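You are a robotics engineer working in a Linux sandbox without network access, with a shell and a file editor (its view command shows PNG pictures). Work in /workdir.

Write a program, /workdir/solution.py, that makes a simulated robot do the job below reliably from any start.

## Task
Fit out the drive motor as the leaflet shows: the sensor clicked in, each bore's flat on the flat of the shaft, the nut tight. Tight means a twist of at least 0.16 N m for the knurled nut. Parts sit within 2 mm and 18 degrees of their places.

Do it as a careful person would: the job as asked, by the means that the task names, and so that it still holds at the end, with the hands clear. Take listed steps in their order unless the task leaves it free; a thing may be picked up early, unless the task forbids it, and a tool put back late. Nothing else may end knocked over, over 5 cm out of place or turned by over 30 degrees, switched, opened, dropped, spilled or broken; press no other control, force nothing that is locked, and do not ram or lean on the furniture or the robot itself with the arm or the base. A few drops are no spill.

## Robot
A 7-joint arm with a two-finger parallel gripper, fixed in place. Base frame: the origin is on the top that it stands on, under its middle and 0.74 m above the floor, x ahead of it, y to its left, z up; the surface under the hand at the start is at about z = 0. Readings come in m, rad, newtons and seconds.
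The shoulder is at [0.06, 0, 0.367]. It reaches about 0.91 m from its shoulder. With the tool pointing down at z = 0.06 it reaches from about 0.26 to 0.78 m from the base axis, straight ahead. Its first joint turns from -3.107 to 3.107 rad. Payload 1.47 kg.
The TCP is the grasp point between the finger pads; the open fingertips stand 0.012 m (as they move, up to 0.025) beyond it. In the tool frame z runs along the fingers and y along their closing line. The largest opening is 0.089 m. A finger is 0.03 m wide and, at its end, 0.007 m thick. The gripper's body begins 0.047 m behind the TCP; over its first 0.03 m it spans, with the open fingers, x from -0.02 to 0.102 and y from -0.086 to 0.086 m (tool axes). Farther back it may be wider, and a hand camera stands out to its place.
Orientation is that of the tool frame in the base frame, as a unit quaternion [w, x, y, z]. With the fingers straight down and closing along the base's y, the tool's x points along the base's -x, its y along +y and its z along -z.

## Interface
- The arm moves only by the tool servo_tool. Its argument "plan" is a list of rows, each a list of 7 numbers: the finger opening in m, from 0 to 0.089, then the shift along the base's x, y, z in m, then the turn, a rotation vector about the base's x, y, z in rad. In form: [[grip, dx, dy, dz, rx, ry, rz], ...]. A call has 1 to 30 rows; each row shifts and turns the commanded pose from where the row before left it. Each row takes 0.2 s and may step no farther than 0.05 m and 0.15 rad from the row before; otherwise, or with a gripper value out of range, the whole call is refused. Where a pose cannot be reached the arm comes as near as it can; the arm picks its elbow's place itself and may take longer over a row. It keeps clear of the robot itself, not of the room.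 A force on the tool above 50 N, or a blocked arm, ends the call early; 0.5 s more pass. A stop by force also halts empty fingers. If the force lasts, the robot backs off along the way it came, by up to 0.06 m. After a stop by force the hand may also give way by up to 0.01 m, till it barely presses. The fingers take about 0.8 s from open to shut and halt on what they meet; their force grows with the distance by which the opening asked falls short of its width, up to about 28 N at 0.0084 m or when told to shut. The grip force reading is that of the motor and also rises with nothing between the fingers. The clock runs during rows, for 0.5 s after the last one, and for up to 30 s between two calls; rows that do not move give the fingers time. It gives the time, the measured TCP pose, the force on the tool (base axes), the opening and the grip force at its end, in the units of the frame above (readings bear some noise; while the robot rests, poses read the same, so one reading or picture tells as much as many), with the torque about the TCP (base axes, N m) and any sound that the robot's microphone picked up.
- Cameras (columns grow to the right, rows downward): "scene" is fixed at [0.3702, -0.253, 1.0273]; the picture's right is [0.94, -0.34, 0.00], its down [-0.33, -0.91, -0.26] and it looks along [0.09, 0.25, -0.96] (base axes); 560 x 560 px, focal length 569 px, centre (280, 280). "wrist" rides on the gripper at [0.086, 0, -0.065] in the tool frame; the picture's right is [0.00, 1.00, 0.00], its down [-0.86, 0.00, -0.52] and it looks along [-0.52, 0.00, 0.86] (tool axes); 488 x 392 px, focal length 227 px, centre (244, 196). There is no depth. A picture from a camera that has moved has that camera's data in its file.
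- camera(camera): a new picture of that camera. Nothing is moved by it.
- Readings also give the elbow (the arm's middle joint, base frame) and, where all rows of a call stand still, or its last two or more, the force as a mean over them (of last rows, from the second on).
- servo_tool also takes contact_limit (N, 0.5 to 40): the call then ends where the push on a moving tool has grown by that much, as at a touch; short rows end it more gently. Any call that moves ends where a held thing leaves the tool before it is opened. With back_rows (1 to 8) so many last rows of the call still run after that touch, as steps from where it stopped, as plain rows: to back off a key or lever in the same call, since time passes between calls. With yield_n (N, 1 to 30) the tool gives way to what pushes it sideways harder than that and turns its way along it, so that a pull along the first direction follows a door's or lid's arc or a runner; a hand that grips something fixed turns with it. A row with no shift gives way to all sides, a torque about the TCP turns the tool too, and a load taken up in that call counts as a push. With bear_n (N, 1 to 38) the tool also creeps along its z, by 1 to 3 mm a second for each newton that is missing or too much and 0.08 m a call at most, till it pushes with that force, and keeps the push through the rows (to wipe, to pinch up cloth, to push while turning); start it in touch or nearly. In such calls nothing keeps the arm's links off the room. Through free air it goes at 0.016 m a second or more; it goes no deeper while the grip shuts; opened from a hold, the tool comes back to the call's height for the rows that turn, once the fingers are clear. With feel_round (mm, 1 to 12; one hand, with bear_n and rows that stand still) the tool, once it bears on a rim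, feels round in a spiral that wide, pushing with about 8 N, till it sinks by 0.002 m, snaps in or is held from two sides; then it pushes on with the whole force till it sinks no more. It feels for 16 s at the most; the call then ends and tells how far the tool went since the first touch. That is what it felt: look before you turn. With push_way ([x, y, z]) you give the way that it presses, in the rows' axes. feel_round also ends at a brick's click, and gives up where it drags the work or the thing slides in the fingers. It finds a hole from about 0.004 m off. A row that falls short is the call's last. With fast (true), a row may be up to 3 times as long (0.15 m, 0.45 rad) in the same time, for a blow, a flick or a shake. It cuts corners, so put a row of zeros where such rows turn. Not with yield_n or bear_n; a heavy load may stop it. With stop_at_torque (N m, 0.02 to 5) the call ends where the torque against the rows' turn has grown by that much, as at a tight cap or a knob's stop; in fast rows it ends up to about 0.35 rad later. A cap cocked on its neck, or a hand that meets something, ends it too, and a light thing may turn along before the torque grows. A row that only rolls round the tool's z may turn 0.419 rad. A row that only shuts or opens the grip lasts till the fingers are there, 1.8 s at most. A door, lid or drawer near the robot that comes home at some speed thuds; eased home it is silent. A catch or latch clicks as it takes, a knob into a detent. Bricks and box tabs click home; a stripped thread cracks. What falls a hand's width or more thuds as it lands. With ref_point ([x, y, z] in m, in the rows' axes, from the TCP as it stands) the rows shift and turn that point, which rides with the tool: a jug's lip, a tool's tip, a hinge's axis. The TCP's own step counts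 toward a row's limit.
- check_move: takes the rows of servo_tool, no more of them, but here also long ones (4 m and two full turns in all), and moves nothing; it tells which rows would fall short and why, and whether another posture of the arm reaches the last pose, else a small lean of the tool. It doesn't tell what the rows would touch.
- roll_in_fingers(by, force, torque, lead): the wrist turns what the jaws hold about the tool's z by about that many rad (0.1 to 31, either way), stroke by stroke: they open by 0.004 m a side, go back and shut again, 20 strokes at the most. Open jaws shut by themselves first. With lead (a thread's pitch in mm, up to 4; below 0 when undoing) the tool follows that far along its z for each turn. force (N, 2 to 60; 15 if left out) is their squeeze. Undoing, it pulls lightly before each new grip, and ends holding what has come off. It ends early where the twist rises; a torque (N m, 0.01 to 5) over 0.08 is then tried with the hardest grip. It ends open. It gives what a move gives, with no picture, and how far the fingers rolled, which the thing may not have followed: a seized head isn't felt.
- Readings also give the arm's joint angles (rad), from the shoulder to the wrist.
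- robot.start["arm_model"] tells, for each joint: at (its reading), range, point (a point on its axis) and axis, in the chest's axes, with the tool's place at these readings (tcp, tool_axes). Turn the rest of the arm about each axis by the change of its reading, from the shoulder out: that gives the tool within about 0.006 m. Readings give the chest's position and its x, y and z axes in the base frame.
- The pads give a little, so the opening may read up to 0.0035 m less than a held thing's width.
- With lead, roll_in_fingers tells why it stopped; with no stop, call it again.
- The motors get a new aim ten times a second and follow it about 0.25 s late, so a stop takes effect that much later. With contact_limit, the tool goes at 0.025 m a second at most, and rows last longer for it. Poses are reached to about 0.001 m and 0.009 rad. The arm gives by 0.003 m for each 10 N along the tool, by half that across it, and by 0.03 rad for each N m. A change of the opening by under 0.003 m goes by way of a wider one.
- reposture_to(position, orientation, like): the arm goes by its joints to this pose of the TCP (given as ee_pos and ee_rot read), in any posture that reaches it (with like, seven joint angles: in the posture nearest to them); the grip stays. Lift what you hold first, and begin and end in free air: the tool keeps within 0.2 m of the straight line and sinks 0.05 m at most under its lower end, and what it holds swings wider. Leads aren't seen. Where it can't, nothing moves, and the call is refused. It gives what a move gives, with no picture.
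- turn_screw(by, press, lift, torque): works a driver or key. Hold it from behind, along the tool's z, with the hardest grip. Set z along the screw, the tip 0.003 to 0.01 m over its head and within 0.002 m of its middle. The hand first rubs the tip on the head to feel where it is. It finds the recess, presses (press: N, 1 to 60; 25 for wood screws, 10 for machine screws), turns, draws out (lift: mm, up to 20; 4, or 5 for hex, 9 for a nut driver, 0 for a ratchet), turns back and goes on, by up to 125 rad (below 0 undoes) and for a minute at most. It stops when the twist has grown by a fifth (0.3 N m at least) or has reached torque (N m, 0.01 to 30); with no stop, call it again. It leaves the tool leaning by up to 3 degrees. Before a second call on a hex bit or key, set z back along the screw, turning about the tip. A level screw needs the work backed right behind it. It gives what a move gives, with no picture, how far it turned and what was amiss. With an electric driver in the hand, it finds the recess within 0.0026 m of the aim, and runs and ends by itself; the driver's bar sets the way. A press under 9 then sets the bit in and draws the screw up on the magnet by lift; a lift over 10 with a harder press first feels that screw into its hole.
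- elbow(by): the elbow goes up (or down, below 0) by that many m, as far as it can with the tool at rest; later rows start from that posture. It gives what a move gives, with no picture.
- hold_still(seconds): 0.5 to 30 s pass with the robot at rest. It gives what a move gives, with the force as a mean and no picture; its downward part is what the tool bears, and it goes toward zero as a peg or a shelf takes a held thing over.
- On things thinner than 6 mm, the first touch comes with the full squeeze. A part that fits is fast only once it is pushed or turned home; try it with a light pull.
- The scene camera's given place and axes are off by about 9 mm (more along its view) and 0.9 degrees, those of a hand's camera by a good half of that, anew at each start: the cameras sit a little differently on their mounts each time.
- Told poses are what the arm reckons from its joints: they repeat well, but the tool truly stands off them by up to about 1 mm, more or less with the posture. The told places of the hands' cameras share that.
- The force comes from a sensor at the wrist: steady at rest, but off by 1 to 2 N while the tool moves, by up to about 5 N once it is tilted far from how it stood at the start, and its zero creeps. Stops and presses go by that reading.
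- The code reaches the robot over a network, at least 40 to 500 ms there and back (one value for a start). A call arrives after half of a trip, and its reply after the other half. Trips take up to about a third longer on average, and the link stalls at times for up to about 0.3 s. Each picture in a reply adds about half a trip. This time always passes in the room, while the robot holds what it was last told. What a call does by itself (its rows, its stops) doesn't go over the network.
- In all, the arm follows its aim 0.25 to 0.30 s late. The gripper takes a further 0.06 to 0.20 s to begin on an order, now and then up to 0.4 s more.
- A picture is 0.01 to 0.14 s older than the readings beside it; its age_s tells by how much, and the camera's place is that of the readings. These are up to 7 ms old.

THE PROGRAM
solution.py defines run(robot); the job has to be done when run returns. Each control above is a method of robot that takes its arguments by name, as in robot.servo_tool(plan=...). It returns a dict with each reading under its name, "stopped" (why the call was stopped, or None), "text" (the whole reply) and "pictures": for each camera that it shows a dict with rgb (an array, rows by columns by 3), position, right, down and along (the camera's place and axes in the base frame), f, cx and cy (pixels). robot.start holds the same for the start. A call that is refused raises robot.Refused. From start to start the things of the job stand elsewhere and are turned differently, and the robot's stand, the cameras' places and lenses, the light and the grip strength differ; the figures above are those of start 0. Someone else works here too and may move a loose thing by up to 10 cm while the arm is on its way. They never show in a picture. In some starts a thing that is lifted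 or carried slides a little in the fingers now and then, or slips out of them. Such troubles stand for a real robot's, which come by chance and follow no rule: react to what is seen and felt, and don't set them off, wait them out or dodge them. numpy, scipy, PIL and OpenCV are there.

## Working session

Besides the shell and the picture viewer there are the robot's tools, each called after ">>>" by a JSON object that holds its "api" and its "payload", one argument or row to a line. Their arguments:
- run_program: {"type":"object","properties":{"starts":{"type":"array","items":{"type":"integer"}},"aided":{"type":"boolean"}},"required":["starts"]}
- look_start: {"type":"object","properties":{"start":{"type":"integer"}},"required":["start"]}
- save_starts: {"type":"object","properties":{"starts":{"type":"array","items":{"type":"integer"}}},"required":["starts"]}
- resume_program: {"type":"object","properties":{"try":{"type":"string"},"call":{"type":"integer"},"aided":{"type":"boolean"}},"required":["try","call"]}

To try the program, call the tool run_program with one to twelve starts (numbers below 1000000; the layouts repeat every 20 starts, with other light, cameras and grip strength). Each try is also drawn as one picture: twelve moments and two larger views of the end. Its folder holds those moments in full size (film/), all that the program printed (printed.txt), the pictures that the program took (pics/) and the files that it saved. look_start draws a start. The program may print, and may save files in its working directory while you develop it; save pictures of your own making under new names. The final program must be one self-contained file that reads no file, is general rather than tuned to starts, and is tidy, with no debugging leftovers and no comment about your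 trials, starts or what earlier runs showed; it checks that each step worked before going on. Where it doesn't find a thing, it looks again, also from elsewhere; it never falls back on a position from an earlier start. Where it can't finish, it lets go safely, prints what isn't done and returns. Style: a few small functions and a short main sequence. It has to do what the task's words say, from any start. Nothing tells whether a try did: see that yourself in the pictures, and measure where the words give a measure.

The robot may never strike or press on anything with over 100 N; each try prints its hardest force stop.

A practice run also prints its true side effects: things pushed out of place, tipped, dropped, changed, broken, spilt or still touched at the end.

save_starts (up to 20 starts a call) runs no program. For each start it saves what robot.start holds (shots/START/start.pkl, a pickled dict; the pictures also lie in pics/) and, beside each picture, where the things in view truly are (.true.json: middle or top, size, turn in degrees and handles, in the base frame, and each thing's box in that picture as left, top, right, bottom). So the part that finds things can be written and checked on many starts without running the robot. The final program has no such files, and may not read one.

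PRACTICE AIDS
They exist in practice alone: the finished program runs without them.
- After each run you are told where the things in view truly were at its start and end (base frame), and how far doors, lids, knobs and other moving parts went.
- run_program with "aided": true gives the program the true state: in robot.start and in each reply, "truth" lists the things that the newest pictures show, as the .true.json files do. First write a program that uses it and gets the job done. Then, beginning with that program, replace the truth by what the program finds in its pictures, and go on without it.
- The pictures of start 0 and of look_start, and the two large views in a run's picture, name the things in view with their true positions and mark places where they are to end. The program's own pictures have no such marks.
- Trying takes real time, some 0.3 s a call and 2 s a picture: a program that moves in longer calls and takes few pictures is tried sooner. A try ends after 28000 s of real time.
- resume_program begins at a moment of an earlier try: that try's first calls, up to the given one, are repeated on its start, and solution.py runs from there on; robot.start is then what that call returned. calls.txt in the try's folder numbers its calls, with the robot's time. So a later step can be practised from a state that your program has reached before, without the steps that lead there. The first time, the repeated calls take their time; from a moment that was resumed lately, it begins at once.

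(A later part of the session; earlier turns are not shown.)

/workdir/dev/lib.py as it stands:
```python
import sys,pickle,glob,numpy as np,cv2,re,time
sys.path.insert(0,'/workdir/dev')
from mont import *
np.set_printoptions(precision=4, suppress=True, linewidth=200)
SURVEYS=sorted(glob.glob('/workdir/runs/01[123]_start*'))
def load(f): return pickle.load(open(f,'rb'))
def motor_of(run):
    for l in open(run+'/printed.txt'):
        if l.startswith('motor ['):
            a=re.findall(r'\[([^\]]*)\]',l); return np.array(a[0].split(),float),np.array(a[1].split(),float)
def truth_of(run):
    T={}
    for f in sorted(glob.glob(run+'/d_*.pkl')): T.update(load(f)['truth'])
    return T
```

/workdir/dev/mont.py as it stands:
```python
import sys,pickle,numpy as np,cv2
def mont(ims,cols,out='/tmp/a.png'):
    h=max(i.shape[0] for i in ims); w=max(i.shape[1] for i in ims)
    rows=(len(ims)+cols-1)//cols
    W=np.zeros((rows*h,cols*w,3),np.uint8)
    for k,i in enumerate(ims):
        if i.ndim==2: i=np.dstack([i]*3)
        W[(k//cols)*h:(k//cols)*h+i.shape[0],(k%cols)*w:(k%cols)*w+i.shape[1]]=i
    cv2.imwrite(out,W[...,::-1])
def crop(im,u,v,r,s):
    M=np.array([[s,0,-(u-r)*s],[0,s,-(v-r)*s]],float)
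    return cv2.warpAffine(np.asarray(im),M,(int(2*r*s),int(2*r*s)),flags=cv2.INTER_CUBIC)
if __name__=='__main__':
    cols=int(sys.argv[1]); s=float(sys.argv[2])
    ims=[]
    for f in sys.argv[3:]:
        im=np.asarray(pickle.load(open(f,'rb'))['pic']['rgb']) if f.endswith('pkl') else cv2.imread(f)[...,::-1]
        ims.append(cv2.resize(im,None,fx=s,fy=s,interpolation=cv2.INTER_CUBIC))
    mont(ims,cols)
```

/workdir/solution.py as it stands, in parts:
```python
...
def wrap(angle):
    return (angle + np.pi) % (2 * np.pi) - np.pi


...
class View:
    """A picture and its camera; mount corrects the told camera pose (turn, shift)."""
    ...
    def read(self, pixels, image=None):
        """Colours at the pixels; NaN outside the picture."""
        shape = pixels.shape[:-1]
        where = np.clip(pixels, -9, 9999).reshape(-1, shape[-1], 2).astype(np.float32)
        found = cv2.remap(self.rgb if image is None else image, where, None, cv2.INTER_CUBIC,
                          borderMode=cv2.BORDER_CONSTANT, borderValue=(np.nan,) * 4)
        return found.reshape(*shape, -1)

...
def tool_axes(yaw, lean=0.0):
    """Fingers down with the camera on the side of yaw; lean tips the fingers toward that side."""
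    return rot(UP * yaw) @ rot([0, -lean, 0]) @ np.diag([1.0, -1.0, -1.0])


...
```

>>> {"api": "run_program", "payload": {
  "starts": [0,1],
  "aided": true
}}

```text
start 0: the program ran to its end; ended at 809 s after 331 calls; force stops 0; side effects: none; picture: runs/014_start0/film.png
truly, at the start (base frame, m): shaft spacer middle [0.337, 0.231, 0.005], turned 177.0 degrees; magnet disc middle [0.706, -0.255, 0.007], turned 103.0 degrees; cooling fan middle [0.677, -0.149, 0.01], turned 131.0 degrees; iron flywheel middle [0.252, -0.055, 0.012], turned -4.0 degrees; belt pulley middle [0.391, -0.033, 0.01], turned 117.0 degrees; thrust washer middle [0.615, -0.29, 0.014], turned -45.0 degrees; speed sensor middle [0.529, -0.218, 0.012], turned 37.0 degrees; knurled nut middle [0.513, 0.026, 0.007], turned -84.0 degrees
truly, at the end (base frame, m): iron flywheel middle [0.495, -0.099, 0.143], turned -44.0 degrees; belt pulley middle [0.495, -0.099, 0.165], turned -45.0 degrees; knurled nut middle [0.495, -0.099, 0.187], turned -145.0 degrees; motor leaflet middle [0.767, 0.076, 0.133], turned -50.0 degrees
w=0.0256 q=[-1.4, 0.3, 1.2, 2.3, -0.4, 0.8, 0.3] the tool went since the first touch: [-0.0021, 0.001, -0.0147] stopped in row 3: it sank and bears again, or is held from two sides; the commanded pose is now the measured one
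   #84 seen-true(hand axes) [0.1 1.  0. ] yaw 13.3 q 0 true in hand [  3.4   0.3 -60.2] -12.8 tilt 0
knurled nut 0
knurled nut 1
   plan knurled nut (np.float64(-0.011), Grasp(position=array([0.514 , 0.0288, 0.027 ]), yaw=np.float64(0.7177833006331934), lean=0.0, width=0.03, direct=True), np.float64(0.015))
   #91 seen-true(hand axes) [ 0.9  0.4 -0. ] yaw 87.6 q 0.91 true in hand [ -2.4  -1.8 -77. ] -125.1 tilt 0
   plan knurled nut (np.float64(-0.0117), Grasp(position=array([0.5135, 0.0269, 0.027 ]), yaw=np.float64(0.8486829945327681), lean=0.0, width=0.03, direct=True), np.float64(0.0171))
   gripped: t=628.1 p=[0.5135, 0.0264, 0.0279] F=[-0.2, -0.2, 0.1] w=0.0299 q=[-2.5, -0.7, 2.6, 2.2, 0.8, 0.4, -1.4]
   #92 seen-true(hand axes) [ 0.5  0.  -0. ] yaw 87.6 q 0.67 true in hand [ -0.6   0.1 -27.9] -132.6 tilt 0
   over: t=637.3 p=[0.4957, -0.0985, 0.2272] F=[0.1, 0.1, -0.5] w=0.0299 q=[-2.2, -0.2, 2.0, 2.3, 0.2, 0.8, -0.2]
   #93 seen-true(hand axes) [-0.7  1.5  0.3] yaw 87.3 q 0.66 true in hand [ -0.6  -0.6 -28.2] -132.3 tilt 0
   off goal [-0.7073  0.6566  0.2951] -5.170185521332328e-07
   down 0.2069: t=641.3 p=[0.4957, -0.0994, 0.2201] F=[-0.5, 0.4, -0.5] w=0.0299 q=[-2.2, -0.2, 2.0, 2.3, 0.2, 0.8, -0.2] stopped in row 4: the force on the tool changed by as much as was asked; the commanded pose now lies on the row's line, as far along as the tool got
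   felt: t=650.0 p=[0.4947, -0.0989, 0.2145] F=[0.5, 0.3, 0.5] w=0.0299 q=[-2.2, -0.2, 2.0, 2.3, 0.3, 0.7, -0.2] the tool went since the first touch: [-0.0006, 0.0, -0.001] stopped in row 3: it sank and bears again, or is held from two sides; the commanded pose is now the measured one
   rolled: t=716.9 p=[0.4956, -0.0982, 0.2121] F=[0.2, 0.2, -0.1] w=0.0446 q=[-2.0, -0.9, 1.6, 2.2, 1.1, 1.2, 2.8] fingers rolled: 19.199 strokes: 7
   rolled: t=778.4 p=[0.4951, -0.0988, 0.2107] F=[0.2, 0.4, -0.1] w=0.0446 q=[-2.0, -0.9, 1.6, 2.2, 1.1, 1.2, 2.8] fingers rolled: 15.708 strokes: 6
   rolled: t=802.9 p=[0.4947, -0.0988, 0.2102] F=[-0.1, 0.5, -0.2] w=0.0439 q=[-2.0, -0.7, 1.6, 2.3, 0.9, 1.0, 1.6] fingers rolled: 2.321 strokes: 3 stopped: the twist at the wrist rose to the torque asked for
   #95 seen-true(hand axes) [-0.8 -0.5 -1. ] yaw 87.3 q 0 true in hand [ -1.    0.9 -55.3] -2.9 tilt 0

start 1: the program ran to its end; ended at 470 s after 287 calls; force stops 0; side effects: none; picture: runs/014_start1/film.png
truly, at the start (base frame, m): shaft spacer middle [0.316, 0.187, 0.005], turned -177.0 degrees; magnet disc middle [0.714, -0.26, 0.007], turned -168.0 degrees; cooling fan middle [0.379, -0.229, 0.01], turned 64.0 degrees; iron flywheel middle [0.333, 0.076, 0.012], turned 16.0 degrees; belt pulley middle [0.588, -0.124, 0.01], turned -98.0 degrees; thrust washer middle [0.58, -0.255, 0.014], turned -45.0 degrees; speed sensor middle [0.548, 0.029, 0.012], turned 37.0 degrees; knurled nut middle [0.653, -0.045, 0.007], turned -41.0 degrees
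truly, at the end (base frame, m): iron flywheel middle [0.46, -0.064, 0.143], turned -45.0 degrees; belt pulley middle [0.46, -0.063, 0.165], turned -45.0 degrees; thrust washer middle [0.58, -0.255, 0.014], turned -45.0 degrees; knurled nut middle [0.653, -0.045, 0.007], turned -41.0 degrees; motor leaflet middle [0.621, 0.209, 0.133], turned -45.0 degrees
 in hand [ -0.9   0.2 -78.8] -84.8 tilt 0
   plan belt pulley (np.float64(-0.012), Grasp(position=array([ 0.5867, -0.1236,  0.029 ]), yaw=np.float64(-0.23037702693442963), lean=0.0, width=0.029, direct=np.True_), np.float64(0.0267))
   gripped: t=264.4 p=[0.5873, -0.124, 0.0284] F=[0.0, 0.2, 0.4] w=0.0281 q=[2.0, -1.2, -2.2, 1.8, -1.3, 0.9, 0.7]
   #52 seen-true(hand axes) [-1.6  0.2  0. ] yaw 0.0 q 0.73 true in hand [  0.5   1.1 -28.4] -84.8 tilt 0
   over: t=271.5 p=[0.4601, -0.0634, 0.227] F=[-0.2, 0.1, -0.6] w=0.0281 q=[1.4, -1.0, -1.4, 2.3, -1.0, 1.3, -0.1]
   #53 seen-true(hand axes) [-1.6  0.4 -0.4] yaw 0.0 q 0.73 true in hand [  1.6   0.5 -28. ] -85.0 tilt 0
   off goal [ 0.9088  0.2198 -0.3954] -0.163582495929547
   down 0.1834: t=276.1 p=[0.4588, -0.0648, 0.1827] F=[-0.7, -1.2, 0.5] w=0.0281 q=[1.5, -1.0, -1.5, 2.4, -1.1, 1.2, -0.1] stopped in row 12: the force on the tool changed by as much as was asked; the commanded pose now lies on the row's line, as far along as the tool got
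   #55 seen-true(hand axes) [-1.  1.  0.] yaw 0.2 q 0 true in hand [  1.    0.4 -79.9] -85.1 tilt 0
thrust washer 0
   plan thrust washer (np.float64(-0.012), Grasp(position=array([ 0.5828, -0.2501,  0.035 ]), yaw=np.float64(-0.4461747565978082), lean=0.0, width=0.026, direct=True), np.float64(0.094))
   #56 seen-true(hand axes) [-510.6  164.7    0. ] yaw 19.4 q 0.0 true in hand [  0.1  -5.5 -72.3] -19.4 tilt 0
   plan thrust washer (np.float64(0.03), Grasp(position=array([0.1954, 0.1143, 0.0375]), yaw=np.float64(0.07742401900049062), lean=-0.2, width=0.026, direct=False), np.float64(0.008))
   not seen
thrust washer 1
   plan thrust washer (np.float64(-0.012), Grasp(position=array([ 0.5785, -0.2527,  0.035 ]), yaw=np.float64(-0.4535511799179178), lean=0.0, width=0.026, direct=True), np.float64(0.094))
   not seen
thrust washer 2
   plan thrust washer (np.float64(-0.012), Grasp(position=array([ 0.5773, -0.2524,  0.035 ]), yaw=np.float64(-0.4539875608787938), lean=0.0, width=0.026, direct=True), np.float64(0.0937))
   not seen
thrust washer 3
   plan thrust washer (np.float64(-0.012), Grasp(position=array([ 0.579 , -0.2525,  0.035 ]), yaw=np.float64(-0.4527982645119037), lean=0.0, width=0.026, direct=True), np.float64(0.094))
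   not seen
thrust washer 4
   plan thrust washer (np.float64(-0.012), Grasp(position=array([ 0.5785, -0.252 ,  0.035 ]), yaw=np.float64(-0.452449562399962), lean=0.0, width=0.026, direct=True), np.float64(0.094))
   not seen
Not done: thrust washer
```

```bash
cd /workdir; cat > dev/show.sh <<'E'
grep -v "^   plan" $1/printed.txt | sed -e 's/the force on the tool changed by as much as was asked/TOUCH/; s/; the commanded pose.*//; s/(hand axes)//; s/the tool went since the first touch/went/; s/it sank and bears again, or is held from two sides/SANK/' | cut -c1-${2:-210}
E
sh dev/show.sh runs/014_start0
```

```text
spot [ 0.512 -0.108  0.   ] 0.7726359963417053
spot2 [ 0.492 -0.1    0.   ] 0.45106402039527893
motor [ 0.4953 -0.0981 -0.      5.4894] [-0.0009 -0.0005  0.0041 -0.0032  0.0001  0.0016] 0.8717105263157895
speed sensor 0
   #14 seen-true [-1.   1.5 -0. ] yaw 2.9 q 0.77 true in hand [ -2.9  -0.3 -78.1] 77.0 tilt 0
   #15 seen-true [ 1.   0.9 -0. ] yaw -0.6 q 0.83 true in hand [ -1.8  -1.4 -87.8] -2.9 tilt 0
   gripped: t=77.8 p=[0.5291, -0.2168, 0.0376] F=[0.3, 0.1, 0.3] w=0.0158 q=[-0.1, 0.7, -0.3, 2.0, 0.4, 0.5, -1.4]
   #16 seen-true [ 0.9  1.1 -0. ] yaw 0.4 q 0.54 true in hand [ -0.2  -0.1 -37.6] -0.4 tilt 0
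   over: t=88.1 p=[0.5157, -0.1197, 0.1365] F=[0.2, 0.0, 0.1] w=0.0158 q=[0.2, 0.4, -0.5, 2.2, 0.3, 0.6, 0.3]
   #17 seen-true [-0.7  1.3 -0.1] yaw 0.5 q 0.81 true in hand [  0.4   0.  -37.5] -0.5 tilt 0
   off goal [-0.632   1.5269  0.8956] -0.0002026010964232911
   down 0.1226: t=92.0 p=[0.5172, -0.121, 0.1229] F=[-0.6, 0.5, 3.1] w=0.0158 q=[0.2, 0.4, -0.5, 2.2, 0.3, 0.6, 0.3] heard: snap
   #19 seen-true [-0.6  0.6  0. ] yaw 0.5 q 0 true in hand [  0.1   1.  -86. ] -0.5 tilt 0
shaft spacer 0
   #20 seen-true [ 0.3  0.4 -0. ] yaw -137.0 q 0.95 true in hand [ -4.2  -1.2 -77.9] 137.0 tilt 0
   gripped: t=111.4 p=[0.3373, 0.2327, 0.0282] F=[-0.2, 0.2, 0.2] w=0.0202 q=[0.8, 0.5, -0.0, 2.6, 0.2, 0.1, -0.2]
   #21 seen-true [ 0.1  0.  -0. ] yaw -137.0 q 0.95 true in hand [ -1.4   0.3 -28.2] 137.0 tilt 0
   over: t=120.7 p=[0.4974, -0.0974, 0.2284] F=[0.2, 0.0, 0.0] w=0.0202 q=[0.4, 0.1, -0.6, 2.3, 0.1, 0.8, -0.1]
   #22 seen-true [-1.   0.6  0.2] yaw -136.7 q 0.92 true in hand [ -1.5   0.1 -28.4] 136.7 tilt 0
   off goal [-0.1292  1.8601  1.1966] -2.605220074023589e-07
   down 0.1490: t=127.9 p=[0.4969, -0.0993, 0.1502] F=[0.1, 0.1, -0.2] w=0.0202 q=[0.4, 0.3, -0.6, 2.3, 0.3, 0.6, -0.2]
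   #24 seen-true [0.1 1.  0. ] yaw -156.7 q 0 true in hand [  -1.8   -0.5 -148.5] 156.7 tilt 0
magnet disc 0
   #25 seen-true [-0.   0.7 -0. ] yaw -1.0 q 0.66 true in hand [  4.2  -2.8 -81.7] 124.5 tilt 0
   #26 seen-true [ 0.8 -0.  -0. ] yaw -1.0 q 0.73 true in hand [ -2.3  -0.3 -82.1] 49.5 tilt 0
   no grip: t=155.4 p=[0.7069, -0.2531, 0.0317] F=[0.2, 0.2, 0.1] w=0.0 q=[-0.2, 1.3, -0.3, 0.9, 0.3, 1.0, -1.4]
magnet disc 1
   #33 seen-true [-0.1  0.6 -0. ] yaw 0.0 q 0.77 true in hand [ 15.4  -4.3 -83.9] 130.5 tilt 0
   #34 seen-true [ 0.2  0.6 -0. ] yaw -2.0 q 0.78 true in hand [  6.7  -2.7 -83.5] 93.0 tilt 0
   gripped: t=211.0 p=[0.6982, -0.3321, 0.0337] F=[0.4, 0.2, 0.4] w=0.0238 q=[-0.7, 1.3, 0.5, 0.8, -0.5, 1.0, -0.5]
   #35 seen-true [ 0.6  0.7 -0. ] yaw -3.0 q 0.62 true in hand [  0.8  -0.  -33.7] 93.0 tilt 0
   aside [ 0.5353 -0.4081  0.    ]
   set down: t=224.3 p=[0.5349, -0.406, 0.0344] F=[0.2, 0.0, 0.1] w=0.0238 q=[-1.1, 1.0, 0.4, 1.6, -0.5, 0.6, -0.4]
magnet disc 2
   #37 seen-true [-0.4  0.8 -0. ] yaw -1.0 q 0.62 true in hand [ -1.9  -4.6 -81.7] 129.2 tilt 0
   #38 seen-true [ 0.7  0.3 -0. ] yaw -1.0 q 0.68 true in hand [ -2.4  -2.6 -81.5] 46.7 tilt 0
   gripped: t=252.2 p=[0.5372, -0.4026, 0.0315] F=[0.2, 0.0, 0.2] w=0.0238 q=[-1.1, 1.1, 0.5, 1.5, -0.7, 0.8, -1.1]
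   #39 seen-true [ 0.6  0.6 -0. ] yaw -2.0 q 0.59 true in hand [ -3.2  -0.3 -31.5] 46.7 tilt 0
   over: t=263.0 p=[0.495, -0.0987, 0.2319] F=[0.1, 0.1, 0.0] w=0.0238 q=[-0.9, 0.1, 0.6, 2.3, -0.1, 0.8, 1.4]
   #40 seen-true [-2.3  0.3 -0.6] yaw -2.0 q 0.59 true in hand [ -2.7  -0.  -30.9] 47.2 tilt 0
   off goal [-0.0501  4.3148  1.3971] 0.48139768349862905
   down 0.1490: t=270.4 p=[0.4954, -0.1024, 0.1502] F=[-2.5, 1.6, 0.8] w=0.0238 q=[-0.9, 0.3, 0.6, 2.3, -0.3, 0.6, 1.6]
   #42 seen-true [-1.   0.3  0. ] yaw -1.5 q 0 true in hand [  -3.7   -0.5 -137.7] 46.7 tilt 0
cooling fan 0
   #43 seen-true [-0.1  1.2  0. ] yaw 0.0 q 0.68 true in hand [ -6.4   4.7 -88.9] 145.2 tilt 0
   #44 seen-true [ 0.7 -0.4  0. ] yaw -2.0 q 0.64 true in hand [ -3.6  -0.6 -88.6] 55.2 tilt 0
   gripped: t=301.5 p=[0.6779, -0.1462, 0.0399] F=[-0.2, 0.0, 2.4] w=0.0238 q=[-0.8, 1.2, 0.8, 1.4, -0.9, 1.0, -1.1]
   #45 seen-true [ 0.8 -0.7  0. ] yaw -2.0 q 0.51 true in hand [ -2.9   0.2 -39.9] 55.2 tilt 0
   over: t=313.7 p=[0.4949, -0.0978, 0.2401] F=[0.2, 0.3, -0.3] w=0.0238 q=[-1.0, 0.0, 0.8, 2.3, -0.0, 0.8, 1.5]
   #46 seen-true [-2.3  0.4  0.2] yaw -1.0 q 0.57 true in hand [ -1.8  -0.2 -40.1] 54.6 tilt 0
   off goal [0.4351 4.2882 1.2029] 0.48139768349862905
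   down 0.1509: t=321.8 p=[0.4948, -0.1017, 0.1509] F=[0.3, 1.0, 0.4] w=0.0238 q=[-0.9, 0.3, 0.7, 2.3, -0.3, 0.6, 1.7] stopped in row 23: TOUCH
   #48 seen-true [-1.   0.2  0. ] yaw -1.5 q 0 true in hand [  -3.1   -0.5 -124. ] 55.1 tilt 0
iron flywheel 0
   #49 seen-true [-0.4  1.  -0. ] yaw -3.0 q 0.72 true in hand [ -5.1  -5.4 -91.8] 10.8 tilt 0
   gripped: t=341.9 p=[0.2539, -0.0531, 0.0417] F=[-0.7, -0.3, 0.8] w=0.0295 q=[-0.5, 0.2, -0.0, 3.0, -0.8, 0.0, 0.5]
   #50 seen-true [-0.8  0.9 -0. ] yaw -3.0 q 0.66 true in hand [ -1.9  -0.4 -41.7] 10.8 tilt 0
   aside [ 0.2953 -0.1731  0.    ]
   carry failed: t=348.1 p=[0.2542, -0.0528, 0.2692] F=[0.4, 0.4, 0.1] w=0.0 q=[-0.3, -0.9, 0.1, 2.9, 0.0, 1.2, -0.0] stopped in row 5: the held thing left the tool
iron flywheel 1
   #52 seen-true [ 0.3  0.9 -0. ] yaw -4.0 q 0.77 true in hand [ -4.2  -1.1 -91.4] 13.2 tilt 0
   gripped: t=364.5 p=[0.2562, -0.0523, 0.0417] F=[0.2, 1.4, 3.1] w=0.0295 q=[-0.3, 0.2, 0.0, 3.0, -0.0, -0.0, 0.0]
   #53 seen-true [ 0.2  0.7 -0. ] yaw -4.0 q 0.64 true in hand [ -2.2  -0.3 -41.7] 13.2 tilt 0
   aside [ 0.2953 -0.1731  0.    ]
   set down: t=376.3 p=[0.2957, -0.1741, 0.0417] F=[0.1, 0.4, -5.9] w=0.0295 q=[-0.6, 0.3, -0.0, 2.8, 0.1, 0.2, -0.1] stopped in row 8: TOUCH
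iron flywheel 2
   #55 seen-true [ 0.3  0.7 -0. ] yaw -3.0 q 0.81 true in hand [  2.8  -0.6 -90.9] 13.3 tilt 0
   gripped: t=393.2 p=[0.2937, -0.1717, 0.0405] F=[-0.5, 1.2, 1.5] w=0.0292 q=[-0.6, 0.3, 0.0, 2.8, 0.2, -0.0, -0.1]
   #56 seen-true [-1.1  0.5 -0. ] yaw 0.0 q 0.62 true in hand [  1.8  -0.3 -40.5] 13.3 tilt 0
   over: t=401.7 p=[0.4937, -0.0968, 0.2397] F=[-0.1, 0.6, -6.0] w=0.0295 q=[-0.4, 0.0, 0.2, 2.3, -0.0, 0.8, 0.8]
   #57 seen-true [-1.9  1.   1.2] yaw -2.0 q 0.57 true in hand [  2.   -0.9 -41.7] 13.8 tilt 2
   off goal [-1.4033  1.1897  0.1966] -1.5186023165013482
   down 0.1715: t=407.8 p=[0.4946, -0.0979, 0.1897] F=[-0.6, 1.0, -5.5] w=0.0295 q=[-0.4, 0.1, 0.2, 2.3, -0.0, 0.7, 0.8] stopped in row 15: TOUCH
   felt: t=416.7 p=[0.4938, -0.0979, 0.1712] F=[2.9, 0.3, -3.9] w=0.0295 q=[-0.4, 0.2, 0.2, 2.3, -0.0, 0.6, 0.8] went: [-0.0011, -0.0002, 0.0] stopped in row 3: SANK
   #59 seen-true [-0.6  0.8  0. ] yaw -1.5 q 0 true in hand [   2.1    0.6 -103.9] 14.2 tilt 0
belt pulley 0
   #60 seen-true [ 0.7 -0.9  0. ] yaw -1.0 q 0.89 true in hand [ -2.2   0.1 -79.2] 2.3 tilt 0
   gripped: t=437.8 p=[0.3907, -0.0319, 0.0289] F=[-0.2, 0.5, 0.6] w=0.0281 q=[-0.1, 0.4, 0.0, 2.7, 0.1, 0.0, -2.1]
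   #61 seen-true [ 0.3 -1.3  0. ] yaw -2.0 q 0.88 true in hand [ -1.1   0.2 -28.9] 3.3 tilt 0
   carry failed: t=442.4 p=[0.394, -0.0316, 0.2282] F=[0.8, 0.0, 2.4] w=0.0 q=[-0.1, -0.3, -0.0, 2.7, -0.0, 0.8, -2.1] stopped in row 6: the held thing left the tool
belt pulley 1
   not seen
belt pulley 2
   #75 seen-true [-0.4  1.6  0. ] yaw 0.0 q 0.91 true in hand [  5.8  -5.9 -77.1] 125.7 tilt 0
   gripped: t=522.6 p=[0.3724, -0.0382, 0.0274] F=[0.5, -0.2, 1.1] w=0.0281 q=[-0.2, 0.4, 0.0, 2.7, -0.3, 0.0, -0.2]
   #76 seen-true [-0.2  0.9  0. ] yaw 0.0 q 0.66 true in hand [  4.8  -0.1 -27.4] 118.2 tilt 0
   over: t=535.0 p=[0.4946, -0.0956, 0.225] F=[0.3, 0.1, -0.7] w=0.0281 q=[-1.0, 0.1, 0.7, 2.3, -0.1, 0.8, 2.7]
   #77 seen-true [-1.4 -0.6 -0.4] yaw 0.0 q 0.84 true in hand [  4.8   0.1 -27. ] 117.7 tilt 0
   off goal [-4.1576  1.9732 -1.3953] -0.5186023165013597
   down 0.1824: t=541.0 p=[0.4996, -0.0975, 0.1819] F=[-0.5, 0.3, 0.7] w=0.0281 q=[-1.0, 0.2, 0.8, 2.3, -0.3, 0.7, 2.8] stopped in row 12: TOUCH
   #79 seen-true [-0.6 -0.8  0. ] yaw -0.5 q 0 true in hand [  3.5   0.4 -79.9] 118.2 tilt 0
thrust washer 0
   #80 seen-true [-0.  1. -0.] yaw 17.4 q 0.45 true in hand [  8.4   1.4 -72.4] -17.4 tilt 0
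   gripped: t=561.8 p=[0.6105, -0.2878, 0.0348] F=[0.1, 0.5, 0.4] w=0.0256 q=[-1.0, 1.1, 0.6, 1.5, -0.8, 0.8, 0.4]
   #81 seen-true [-0.2  1.  -0. ] yaw 17.4 q 0.73 true in hand [  5.    0.1 -22.8] -17.4 tilt 0
   over: t=570.7 p=[0.4853, -0.0972, 0.2218] F=[0.3, 0.2, 0.0] w=0.0256 q=[-1.6, 0.2, 1.4, 2.3, -0.2, 0.8, 0.2]
   #82 seen-true [-1.6  0.9 -1. ] yaw 15.3 q 0.78 true in hand [  3.8   0.  -21.8] -15.3 tilt 1
   off goal [-7.7481  1.2477 -0.0033] 1.8671425901981615e-07
   down 0.1978: t=574.5 p=[0.493, -0.0989, 0.2149] F=[-0.2, 0.4, 0.4] w=0.0256 q=[-1.5, 0.2, 1.3, 2.3, -0.3, 0.8, 0.2] stopped in row 4: TOUCH
   felt: t=578.3 p=[0.4912, -0.0978, 0.1998] F=[-0.3, 0.1, 0.8] w=0.0256 q=[-1.4, 0.3, 1.2, 2.3, -0.4, 0.8, 0.3] went: [-0.0021, 0.001, -0.0147] stopped in row 3: SANK
   #84 seen-true [0.1 1.  0. ] yaw 13.3 q 0 true in hand [  3.4   0.3 -60.2] -12.8 tilt 0
knurled nut 0
knurled nut 1
   #91 seen-true [ 0.9  0.4 -0. ] yaw 87.6 q 0.91 true in hand [ -2.4  -1.8 -77. ] -125.1 tilt 0
   gripped: t=628.1 p=[0.5135, 0.0264, 0.0279] F=[-0.2, -0.2, 0.1] w=0.0299 q=[-2.5, -0.7, 2.6, 2.2, 0.8, 0.4, -1.4]
   #92 seen-true [ 0.5  0.  -0. ] yaw 87.6 q 0.67 true in hand [ -0.6   0.1 -27.9] -132.6 tilt 0
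   over: t=637.3 p=[0.4957, -0.0985, 0.2272] F=[0.1, 0.1, -0.5] w=0.0299 q=[-2.2, -0.2, 2.0, 2.3, 0.2, 0.8, -0.2]
   #93 seen-true [-0.7  1.5  0.3] yaw 87.3 q 0.66 true in hand [ -0.6  -0.6 -28.2] -132.3 tilt 0
   off goal [-0.7073  0.6566  0.2951] -5.170185521332328e-07
   down 0.2069: t=641.3 p=[0.4957, -0.0994, 0.2201] F=[-0.5, 0.4, -0.5] w=0.0299 q=[-2.2, -0.2, 2.0, 2.3, 0.2, 0.8, -0.2] stopped in row 4: TOUCH
   felt: t=650.0 p=[0.4947, -0.0989, 0.2145] F=[0.5, 0.3, 0.5] w=0.0299 q=[-2.2, -0.2, 2.0, 2.3, 0.3, 0.7, -0.2] went: [-0.0006, 0.0, -0.001] stopped in row 3: SANK
   rolled: t=716.9 p=[0.4956, -0.0982, 0.2121] F=[0.2, 0.2, -0.1] w=0.0446 q=[-2.0, -0.9, 1.6, 2.2, 1.1, 1.2, 2.8] fingers rolled: 19.199 strokes: 7
   rolled: t=778.4 p=[0.4951, -0.0988, 0.2107] F=[0.2, 0.4, -0.1] w=0.0446 q=[-2.0, -0.9, 1.6, 2.2, 1.1, 1.2, 2.8] fingers rolled: 15.708 strokes: 6
   rolled: t=802.9 p=[0.4947, -0.0988, 0.2102] F=[-0.1, 0.5, -0.2] w=0.0439 q=[-2.0, -0.7, 1.6, 2.3, 0.9, 1.0, 1.6] fingers rolled: 2.321 strokes: 3 stopped: the twist at the wrist rose to the torque asked for
   #95 seen-true [-0.8 -0.5 -1. ] yaw 87.3 q 0 true in hand [ -1.    0.9 -55.3] -2.9 tilt 0
```

```bash
cd /workdir; cat > /tmp/g.py <<'E'
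exec(open('dev/lib.py').read()); exec(open('solution.py').read())
for f in sorted(glob.glob('runs/014_start0/d_*wrist*')):
    d=load(f)
    if 'survey' in f: continue
    R=Rotation.from_quat(np.roll(d['read']['ee_rot'],-1)).as_matrix()
    print(f[18:-4].replace('_wrist',''),((d['read']['ee_pos']-d['aim'])*1000).round(1),(Rotation.from_matrix(R@tool_axes(d['yaw'],d['lean']).T).as_rotvec()*1000).round(0),round(d['lean'],3))
E
python3 /tmp/g.py | head -48; sed -n 58,80p runs/014_start0/calls.txt | cut -c1-220
```

```text
002_find_motor [-0.1  0.4  0.3] [0. 0. 0.] 0.0
003_find_motor [0.2 0.2 0.2] [-2.  0. -2.] 0.0
004_find_motor [-0.4  0.4  0.4] [-2.  1. -3.] 0.0
005_find_motor [-0.6  0.7  0. ] [0. 0. 1.] 0.0
006_find_motor [-0.8  0.7  0.3] [-2.  1.  1.] 0.0
007_find_motor [ 0.1  0.6 -0.3] [ 0.  4. -1.] 0.0
014_locate [ 0.4 -0.4  1.1] [3. 1. 6.] 0.0
015_locate [0.3 0.4 0.8] [-1.  2.  4.] 0.0
016_pick [-0.1 -0.1  0.6] [-2. -1.  4.] 0.0
017_fit_on [-0.2  0.6  0.9] [-2.  1.  3.] 0.0
018_fit_on [0.7 0.9 2.3] [-2.  1.  3.] 0.0
019_fit_on [-0.3  0.3  1. ] [-2.  1.  3.] 0.0
020_locate [0.5 0.7 0.9] [ 1. -2.  4.] 0.0
021_pick [0.3 1.2 1.2] [ 1. -2.  4.] 0.0
022_fit_on [0.8 1.3 1.2] [-2.  0.  9.] 0.0
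023_fit_on [0.2 1.2 1.2] [-2.  0.  9.] 0.0
024_fit_on [0.2 1.6 1.5] [0. 0. 5.] 0.0
025_locate [0.9 1.9 1.2] [0. 0. 5.] 0.0
026_locate [0.9 1.3 1.6] [-2. -1.  4.] 0.0
033_locate [0.4 2.2 2.3] [2. 3. 0.] 0.1
034_locate [0.1 2.2 1.9] [-1. -0.  1.] 0.1
035_pick [0.5 2.7 1.8] [-1. -0.  1.] 0.1
036_set_aside [0.8 2.6 1.2] [ 0. -4.  4.] 0.1
037_locate [0.5 2.4 1.2] [-2.  1.  0.] 0.0
038_locate [-0.2  2.7  1. ] [-2. -1. -1.] 0.0
039_pick [0.9 2.8 1. ] [-2. -1. -1.] 0.0
040_fit_on [0.  2.  1.4] [0. 3. 2.] 0.0
041_fit_on [0.4 2.6 1.2] [0. 3. 1.] 0.0
042_fit_on [0.5 2.3 0.7] [0. 3. 1.] 0.0
043_locate [0.3 1.8 0.9] [ 4. -2.  3.] 0.0
044_locate [0.1 2.4 0.6] [ 3. -0. -2.] 0.0
045_pick [0.4 2.2 1.9] [4. 1. 6.] 0.0
046_fit_on [-0.6  2.4  1.2] [-2. -1.  4.] 0.0
047_fit_on [-0.3  2.8  0. ] [-2. -1.  4.] 0.0
048_fit_on [-0.1  2.4  0. ] [-2. -1.  4.] 0.0
049_locate [-0.6  1.5  0.2] [ 3. -1. -1.] -0.1
050_pick [-0.4  1.4 -0.2] [ 1. -1. -1.] -0.1
051_set_aside [-1.3  0.5  0.5] [ 2. -0.  0.] -0.095
052_locate [-0.8  0.9 -0.2] [ 4. -2. -3.] -0.1
053_pick [-0.7  0.6 -0.2] [ 4. -2. -3.] -0.1
054_set_aside [-1.2  0.7 -0.4] [ 0. -1.  0.] -0.1
055_locate [-0.9  0.4  0.4] [3. 1. 4.] 0.0
056_pick [-0.9  0.9  0. ] [ 4. -1.  4.] 0.0
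057_fit_on [-1.1  0.8  0.2] [-1.  3.  5.] 0.0
058_fit_on [0. 0. 0.] [ 5. -8. -0.] 0.009
059_fit_on [-0.4  0.4 -0.1] [ 1.  1. -0.] 0.009
060_locate [-0.7  0.   0.2] [ 2. -1. -3.] 0.0
061_pick [-0.9  0.1 -0.1] [ 2. -1. -3.] 0.0
58 111.4 s servo_tool
59 111.8 s camera
60 113.5 s servo_tool
61 115.7 s servo_tool
62 118.9 s servo_tool
63 120.7 s servo_tool
64 121.2 s camera
65 122.9 s servo_tool
66 127.9 s servo_tool
67 128.5 s camera
68 131.0 s servo_tool
69 132.8 s servo_tool
70 133.3 s camera
71 135.4 s servo_tool
72 137.7 s servo_tool
73 140.1 s servo_tool
74 140.6 s camera
75 143.2 s servo_tool
76 146.4 s servo_tool
77 148.8 s servo_tool
78 149.3 s camera
79 151.2 s servo_tool
80 153.4 s servo_tool
```

```bash
cd /workdir; cat > /tmp/g.py <<'E'
exec(open('dev/lib.py').read()); exec(open('solution.py').read())
ims=[]
for a,b in ((39,40),(45,46),(56,57),(81,82)):
    pair=[]
    for n in (a,b):
        d=load(glob.glob(f'runs/014_start0/d_{n:03d}*')[0]); v=View(d['pic'],d['mount']); p=np.array(d['read']['ee_pos'])
        R=Rotation.from_quat(np.roll(d['read']['ee_rot'],-1)).as_matrix()
        print(n,d['part'],((np.array(d['pic']['position'])-p)@R*1000).round(1),np.array(d['pic']['along'])@R,d['pic'].get('age_s'),d['truth'].get(d['part'],{}).get('centre'),p)
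        pair.append(crop(d['pic']['rgb'],244,235,60,4))
    ims+=pair+[np.clip(128+pair[0].astype(int)-pair[1],0,255).astype(np.uint8)]
mont(ims[:6]+ims[6:],6,'/tmp/a.png')
im=cv2.imread('/tmp/a.png'); cv2.imwrite('/tmp/a.png',cv2.resize(im,None,fx=0.66,fy=0.66,interpolation=cv2.INTER_AREA))
E
python3 /tmp/g.py
```

```text
39 magnet disc [ 87.1  -0.4 -64.5] [-0.5173 -0.0012  0.8559] 0.021 [0.535, -0.405, 0.007] [ 0.5372 -0.4026  0.0315]
40 magnet disc [ 85.5  -0.4 -65.2] [-0.5173 -0.0012  0.8558] 0.026 [0.495, -0.096, 0.207] [ 0.495  -0.0987  0.2319]
45 cooling fan [ 86.9   0.5 -64.8] [-0.5167 -0.0002  0.8561] 0.036 [0.677, -0.149, 0.01] [ 0.6779 -0.1462  0.0399]
46 cooling fan [ 85.5  -0.3 -65.1] [-0.5174 -0.0006  0.8557] 0.023 [0.495, -0.096, 0.21] [ 0.4949 -0.0978  0.2401]
56 iron flywheel [ 86.4  -0.5 -64.7] [-0.519  -0.0006  0.8548] 0.02 [0.295, -0.173, 0.012] [ 0.2937 -0.1717  0.0405]
57 iron flywheel [ 85.9  -0.5 -65.1] [-0.5174 -0.0002  0.8557] 0.036 [0.494, -0.099, 0.211] [ 0.4937 -0.0968  0.2397]
81 thrust washer [ 86.5  -0.9 -64.8] [-0.5174 -0.0019  0.8557] 0.03 [0.615, -0.29, 0.014] [ 0.6105 -0.2878  0.0348]
82 thrust washer [ 86.4  -0.8 -64.9] [-0.5165 -0.0007  0.8563] 0.045 [0.489, -0.098, 0.202] [ 0.4853 -0.0972  0.2218]
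```

View /tmp/a.png

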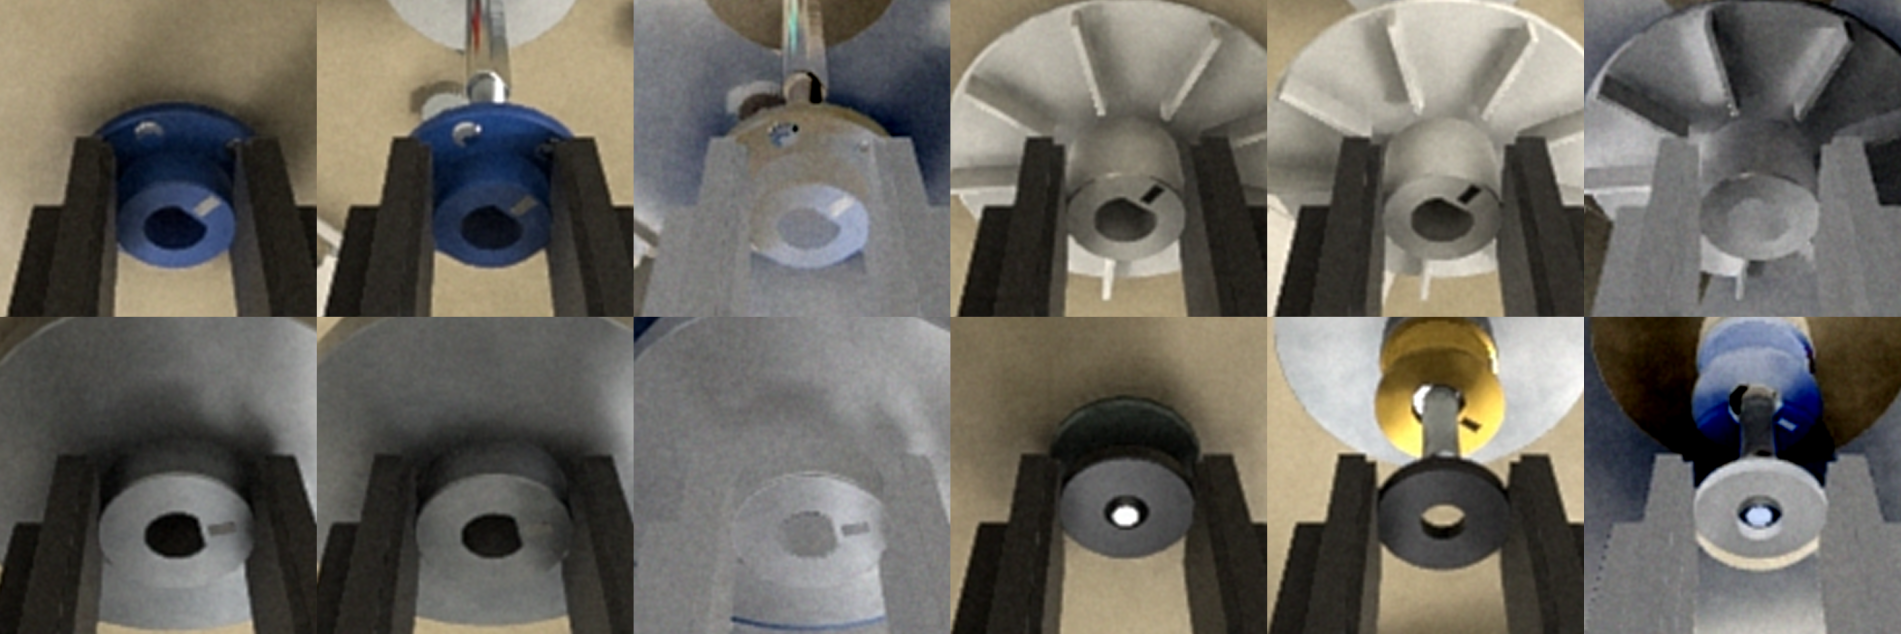

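```bash
cd /workdir; cat > /tmp/g.py <<'E'
exec(open('dev/lib.py').read()); exec(open('solution.py').read())
for run_ in ('runs/014_start0',):
  for f in sorted(glob.glob(run_+'/d_*wrist*'))[:62]:
    d=load(f); p=np.array(d['read']['ee_pos'])
    if 'survey' in f and int(f[18:21])>13: continue
    C=np.array([d['pic'][k] for k in ('right','down','along')]).T
    a=np.arctan2(0.5170,0.8560); M=np.array([[0,1,0],[-np.cos(a),0,-np.sin(a)],[-np.sin(a),0,np.cos(a)]]).T
    R=C@M.T; Rq=Rotation.from_quat(np.roll(d['read']['ee_rot'],-1)).as_matrix()
    tcp=np.array(d['pic']['position'])-R@[0.086,0,-0.065]
    print(f[18:-4].replace('_wrist',''),p,'yaw',round(wrap(d['yaw']),1),'cam-tcp base',((tcp-p)*1000).round(1),'tool',((tcp-p)@R*1000).round(1),'rot',(Rotation.from_matrix(R@Rq.T).as_rotvec()*1000).round(0))
print(d['pic']['position'],d['pic']['along'])
E
python3 /tmp/g.py
```

```text
002_find_motor [ 0.3393 -0.2901  0.4003] yaw -3.1 cam-tcp base [ 0.1  0.7 -0.4] tool [-0.1  0.7  0.4] rot [ 2. -0. -0.]
003_find_motor [ 0.5122 -0.1078  0.3602] yaw -0.2 cam-tcp base [ 0.6  0.5 -0.4] tool [ 0.4 -0.6  0.4] rot [ 2.  0. -1.]
004_find_motor [ 0.4916 -0.0996  0.2804] yaw 2.0 cam-tcp base [ 0.2  1.  -0.5] tool [0.9 0.6 0.5] rot [3. 0. 1.]
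005_find_motor [ 0.4914 -0.0993  0.225 ] yaw 0.5 cam-tcp base [ 0.6  1.  -0.1] tool [ 1.1 -0.6  0.1] rot [1. 0. 0.]
006_find_motor [ 0.4912 -0.0993  0.2803] yaw -1.0 cam-tcp base [ 0.3  0.3 -0.3] tool [-0.1 -0.4  0.3] rot [ 0. -1.  1.]
007_find_motor [ 0.4921 -0.0994  0.2247] yaw -2.4 cam-tcp base [ 0.1  0.3 -0. ] tool [-0.3  0.2  0. ] rot [ 0. -0.  2.]
008_survey [ 0.5903 -0.0654  0.36  ] yaw -2.8 cam-tcp base [-0.2  0.5 -0.4] tool [0.1 0.5 0.4] rot [ 3. -0.  1.]
009_survey [0.5153 0.0007 0.3604] yaw -1.8 cam-tcp base [ 0.6  0.4 -0.4] tool [-0.5 -0.5  0.4] rot [ 2.  1. -1.]
010_survey [ 0.4212 -0.0302  0.3596] yaw -0.7 cam-tcp base [0.8 0.6 0.1] tool [ 0.2 -1.  -0.1] rot [-0.  1. -2.]
011_survey [ 0.4    -0.127   0.3596] yaw 0.3 cam-tcp base [ 0.5  1.  -0. ] tool [ 0.8 -0.8  0. ] rot [-1. -0. -3.]
012_survey [ 0.4725 -0.1947  0.3596] yaw 1.3 cam-tcp base [ 0.2  1.2 -0.1] tool [ 1.2 -0.1  0.1] rot [ 0.  0. -0.]
013_survey [ 0.5675 -0.1664  0.36  ] yaw 2.4 cam-tcp base [-0.3  0.9 -0.3] tool [0.9 0.5 0.3] rot [ 2. -1. -1.]
014_locate [ 0.5314 -0.2196  0.0781] yaw -0.7 cam-tcp base [0.3 0.7 0.1] tool [-0.2 -0.7 -0.1] rot [ 2. -1. -0.]
015_locate [ 0.5295 -0.2158  0.0878] yaw 0.7 cam-tcp base [ 0.2  1.1 -0.6] tool [ 0.9 -0.7  0.5] rot [ 0. -0. -0.]
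016_pick [ 0.5291 -0.2168  0.0376] yaw 0.6 cam-tcp base [ 0.6  1.2 -0.1] tool [ 1.2 -0.6  0.1] rot [ 1.  0. -1.]
017_fit_on [ 0.5157 -0.1197  0.1365] yaw -0.8 cam-tcp base [ 1.   0.6 -0.1] tool [ 0.2 -1.2  0.1] rot [ 0. -0. -1.]
018_fit_on [ 0.5172 -0.121   0.1229] yaw -0.8 cam-tcp base [ 0.5  0.4 -0.1] tool [ 0.1 -0.7  0.1] rot [ 1.  0. -0.]
019_fit_on [ 0.5162 -0.1216  0.171 ] yaw -0.8 cam-tcp base [ 0.7  0.7 -0.4] tool [-0.  -1.   0.4] rot [ 1.  0. -1.]
020_locate [0.3394 0.2346 0.0779] yaw 0.7 cam-tcp base [ 0.5  1.1 -0.5] tool [ 1.1 -0.5  0.5] rot [1. 1. 0.]
021_pick [0.3373 0.2327 0.0282] yaw 0.7 cam-tcp base [ 0.4  0.9 -0.4] tool [ 0.9 -0.4  0.4] rot [2. 1. 0.]
022_fit_on [ 0.4974 -0.0974  0.2284] yaw -0.2 cam-tcp base [0.6 0.8 0.1] tool [ 0.4 -0.9 -0.1] rot [ 1. -0. -2.]
023_fit_on [ 0.4969 -0.0993  0.1502] yaw -0.2 cam-tcp base [ 0.7  0.7 -0. ] tool [ 0.5 -0.8  0. ] rot [ 1. -0. -1.]
024_fit_on [ 0.4969 -0.0989  0.2365] yaw -0.2 cam-tcp base [ 0.8  0.5 -0.6] tool [ 0.7 -0.7  0.6] rot [1. 1. 0.]
025_locate [ 0.7031 -0.2509  0.0817] yaw -0.4 cam-tcp base [ 0.4  0.7 -0.3] tool [ 0.2 -0.8  0.3] rot [ 0. -0. -0.]
026_locate [ 0.7071 -0.253   0.0821] yaw 0.9 cam-tcp base [ 0.6  1.1 -0.3] tool [ 1.2 -0.2  0.3] rot [ 1. -0. -1.]
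033_locate [ 0.6883 -0.3241  0.0839] yaw -0.5 cam-tcp base [ 0.5  0.8 -0.2] tool [ 0.  -1.   0.2] rot [ 3. -1. -0.]
034_locate [ 0.6929 -0.3335  0.0835] yaw 0.2 cam-tcp base [ 0.6  1.3 -0.1] tool [ 0.8 -1.1  0.2] rot [2. 1. 1.]
035_pick [ 0.6982 -0.3321  0.0337] yaw 0.2 cam-tcp base [ 0.9  0.9 -0.2] tool [ 1.  -0.8  0.3] rot [1. 1. 0.]
036_set_aside [ 0.5347 -0.4061  0.0839] yaw -0.1 cam-tcp base [ 1.   1.  -0.2] tool [ 0.9 -1.   0.3] rot [1. 2. 1.]
037_locate [ 0.5404 -0.4037  0.0817] yaw -0.7 cam-tcp base [ 0.6  0.8 -0.2] tool [-0.  -1.   0.2] rot [ 1. -2.  0.]
038_locate [ 0.536  -0.4025  0.0815] yaw 0.7 cam-tcp base [ 0.9  1.2 -0.2] tool [ 1.4 -0.3  0.2] rot [ 1.  1. -0.]
039_pick [ 0.5372 -0.4026  0.0315] yaw 0.7 cam-tcp base [ 0.5  1.1 -0.5] tool [ 1.1 -0.5  0.5] rot [1. 1. 0.]
040_fit_on [ 0.495  -0.0987  0.2319] yaw -1.6 cam-tcp base [0.5 0.5 0.2] tool [-0.5 -0.5 -0.2] rot [ 0. -2.  0.]
041_fit_on [ 0.4954 -0.1024  0.1502] yaw -1.6 cam-tcp base [ 0.2  0.7 -0.4] tool [-0.7 -0.2  0.4] rot [2. 1. 1.]
042_fit_on [ 0.4955 -0.1027  0.2357] yaw -1.6 cam-tcp base [0.3 0.3 0.1] tool [-0.3 -0.3 -0.1] rot [ 1. -1.  1.]
043_locate [ 0.6821 -0.1551  0.0889] yaw -0.2 cam-tcp base [ 0.5  0.9 -0. ] tool [ 0.3 -1.   0. ] rot [-0.  0. -1.]
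044_locate [ 0.6773 -0.1454  0.0886] yaw 1.3 cam-tcp base [0.5 0.7 0. ] tool [ 0.9  0.3 -0. ] rot [ 1. -2. -1.]
045_pick [ 0.6779 -0.1462  0.0399] yaw 1.3 cam-tcp base [ 0.7  0.8 -0.3] tool [0.9 0.5 0.3] rot [ 0. -0. -1.]
046_fit_on [ 0.4949 -0.0978  0.2401] yaw -1.7 cam-tcp base [0.5 0.5 0.1] tool [-0.6 -0.4 -0.1] rot [ 0. -0. -1.]
047_fit_on [ 0.4948 -0.1017  0.1509] yaw -1.7 cam-tcp base [ 0.1  0.3 -0.1] tool [-0.3 -0.1  0.1] rot [ 1. -0. -1.]
048_fit_on [ 0.495  -0.1021  0.235 ] yaw -1.7 cam-tcp base [-0.1  0.6 -0.6] tool [-0.6  0.2  0.6] rot [ 1.  0. -1.]
049_locate [ 0.2583 -0.0511  0.0918] yaw -0.3 cam-tcp base [ 0.7  0.6 -0.4] tool [ 0.6 -0.8  0.4] rot [1. 0. 0.]
050_pick [ 0.2539 -0.0531  0.0417] yaw -0.3 cam-tcp base [ 0.5  0.6 -0. ] tool [ 0.3 -0.7 -0. ] rot [3. 0. 0.]
051_set_aside [ 0.2529 -0.0523  0.3197] yaw -0.3 cam-tcp base [ 0.5  0.7 -0.1] tool [ 0.3 -0.8  0.1] rot [2. 0. 0.]
052_locate [ 0.2583 -0.053   0.0914] yaw -0.3 cam-tcp base [ 0.8  0.5 -0.2] tool [ 0.6 -0.7  0.1] rot [-0.  1. -1.]
053_pick [ 0.2562 -0.0523  0.0417] yaw -0.3 cam-tcp base [ 0.8  0.5 -0.6] tool [ 0.7 -0.7  0.5] rot [-0.  2.  0.]
054_set_aside [ 0.2955 -0.1738  0.0913] yaw -0.6 cam-tcp base [0.6 0.3 0.2] tool [ 0.3 -0.6 -0.2] rot [2. 1. 1.]
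055_locate [ 0.2921 -0.1709  0.0909] yaw -0.6 cam-tcp base [ 0.5  0.9 -0.3] tool [-0.1 -1.   0.3] rot [ 2. -1. -0.]
056_pick [ 0.2937 -0.1717  0.0405] yaw -0.6 cam-tcp base [ 0.5  0.3 -0.1] tool [ 0.3 -0.5  0.1] rot [ 2.  2. -1.]
057_fit_on [ 0.4937 -0.0968  0.2397] yaw -1.0 cam-tcp base [0.4 0.4 0.1] tool [-0.2 -0.6 -0.1] rot [ 0.  0. -1.]
058_fit_on [ 0.4938 -0.0979  0.1712] yaw -1.0 cam-tcp base [0.4 0.7 0.1] tool [-0.4 -0.7 -0.1] rot [1. 0. 0.]
059_fit_on [ 0.4934 -0.0975  0.2349] yaw -1.0 cam-tcp base [0.8 0.5 0.1] tool [-0.  -1.  -0.2] rot [-0.  2. -0.]
060_locate [ 0.3902 -0.0309  0.0792] yaw 2.0 cam-tcp base [-0.1  1.1 -0.2] tool [1.  0.4 0.2] rot [ 1. -0. -0.]
061_pick [ 0.3907 -0.0319  0.0289] yaw 2.0 cam-tcp base [ 0.3  1.4 -0.2] tool [1.1 0.9 0.2] rot [ 1. -0.  0.]
[ 0.4901 -0.1109  0.4214] [-0.1313 -0.4945 -0.8592]
```

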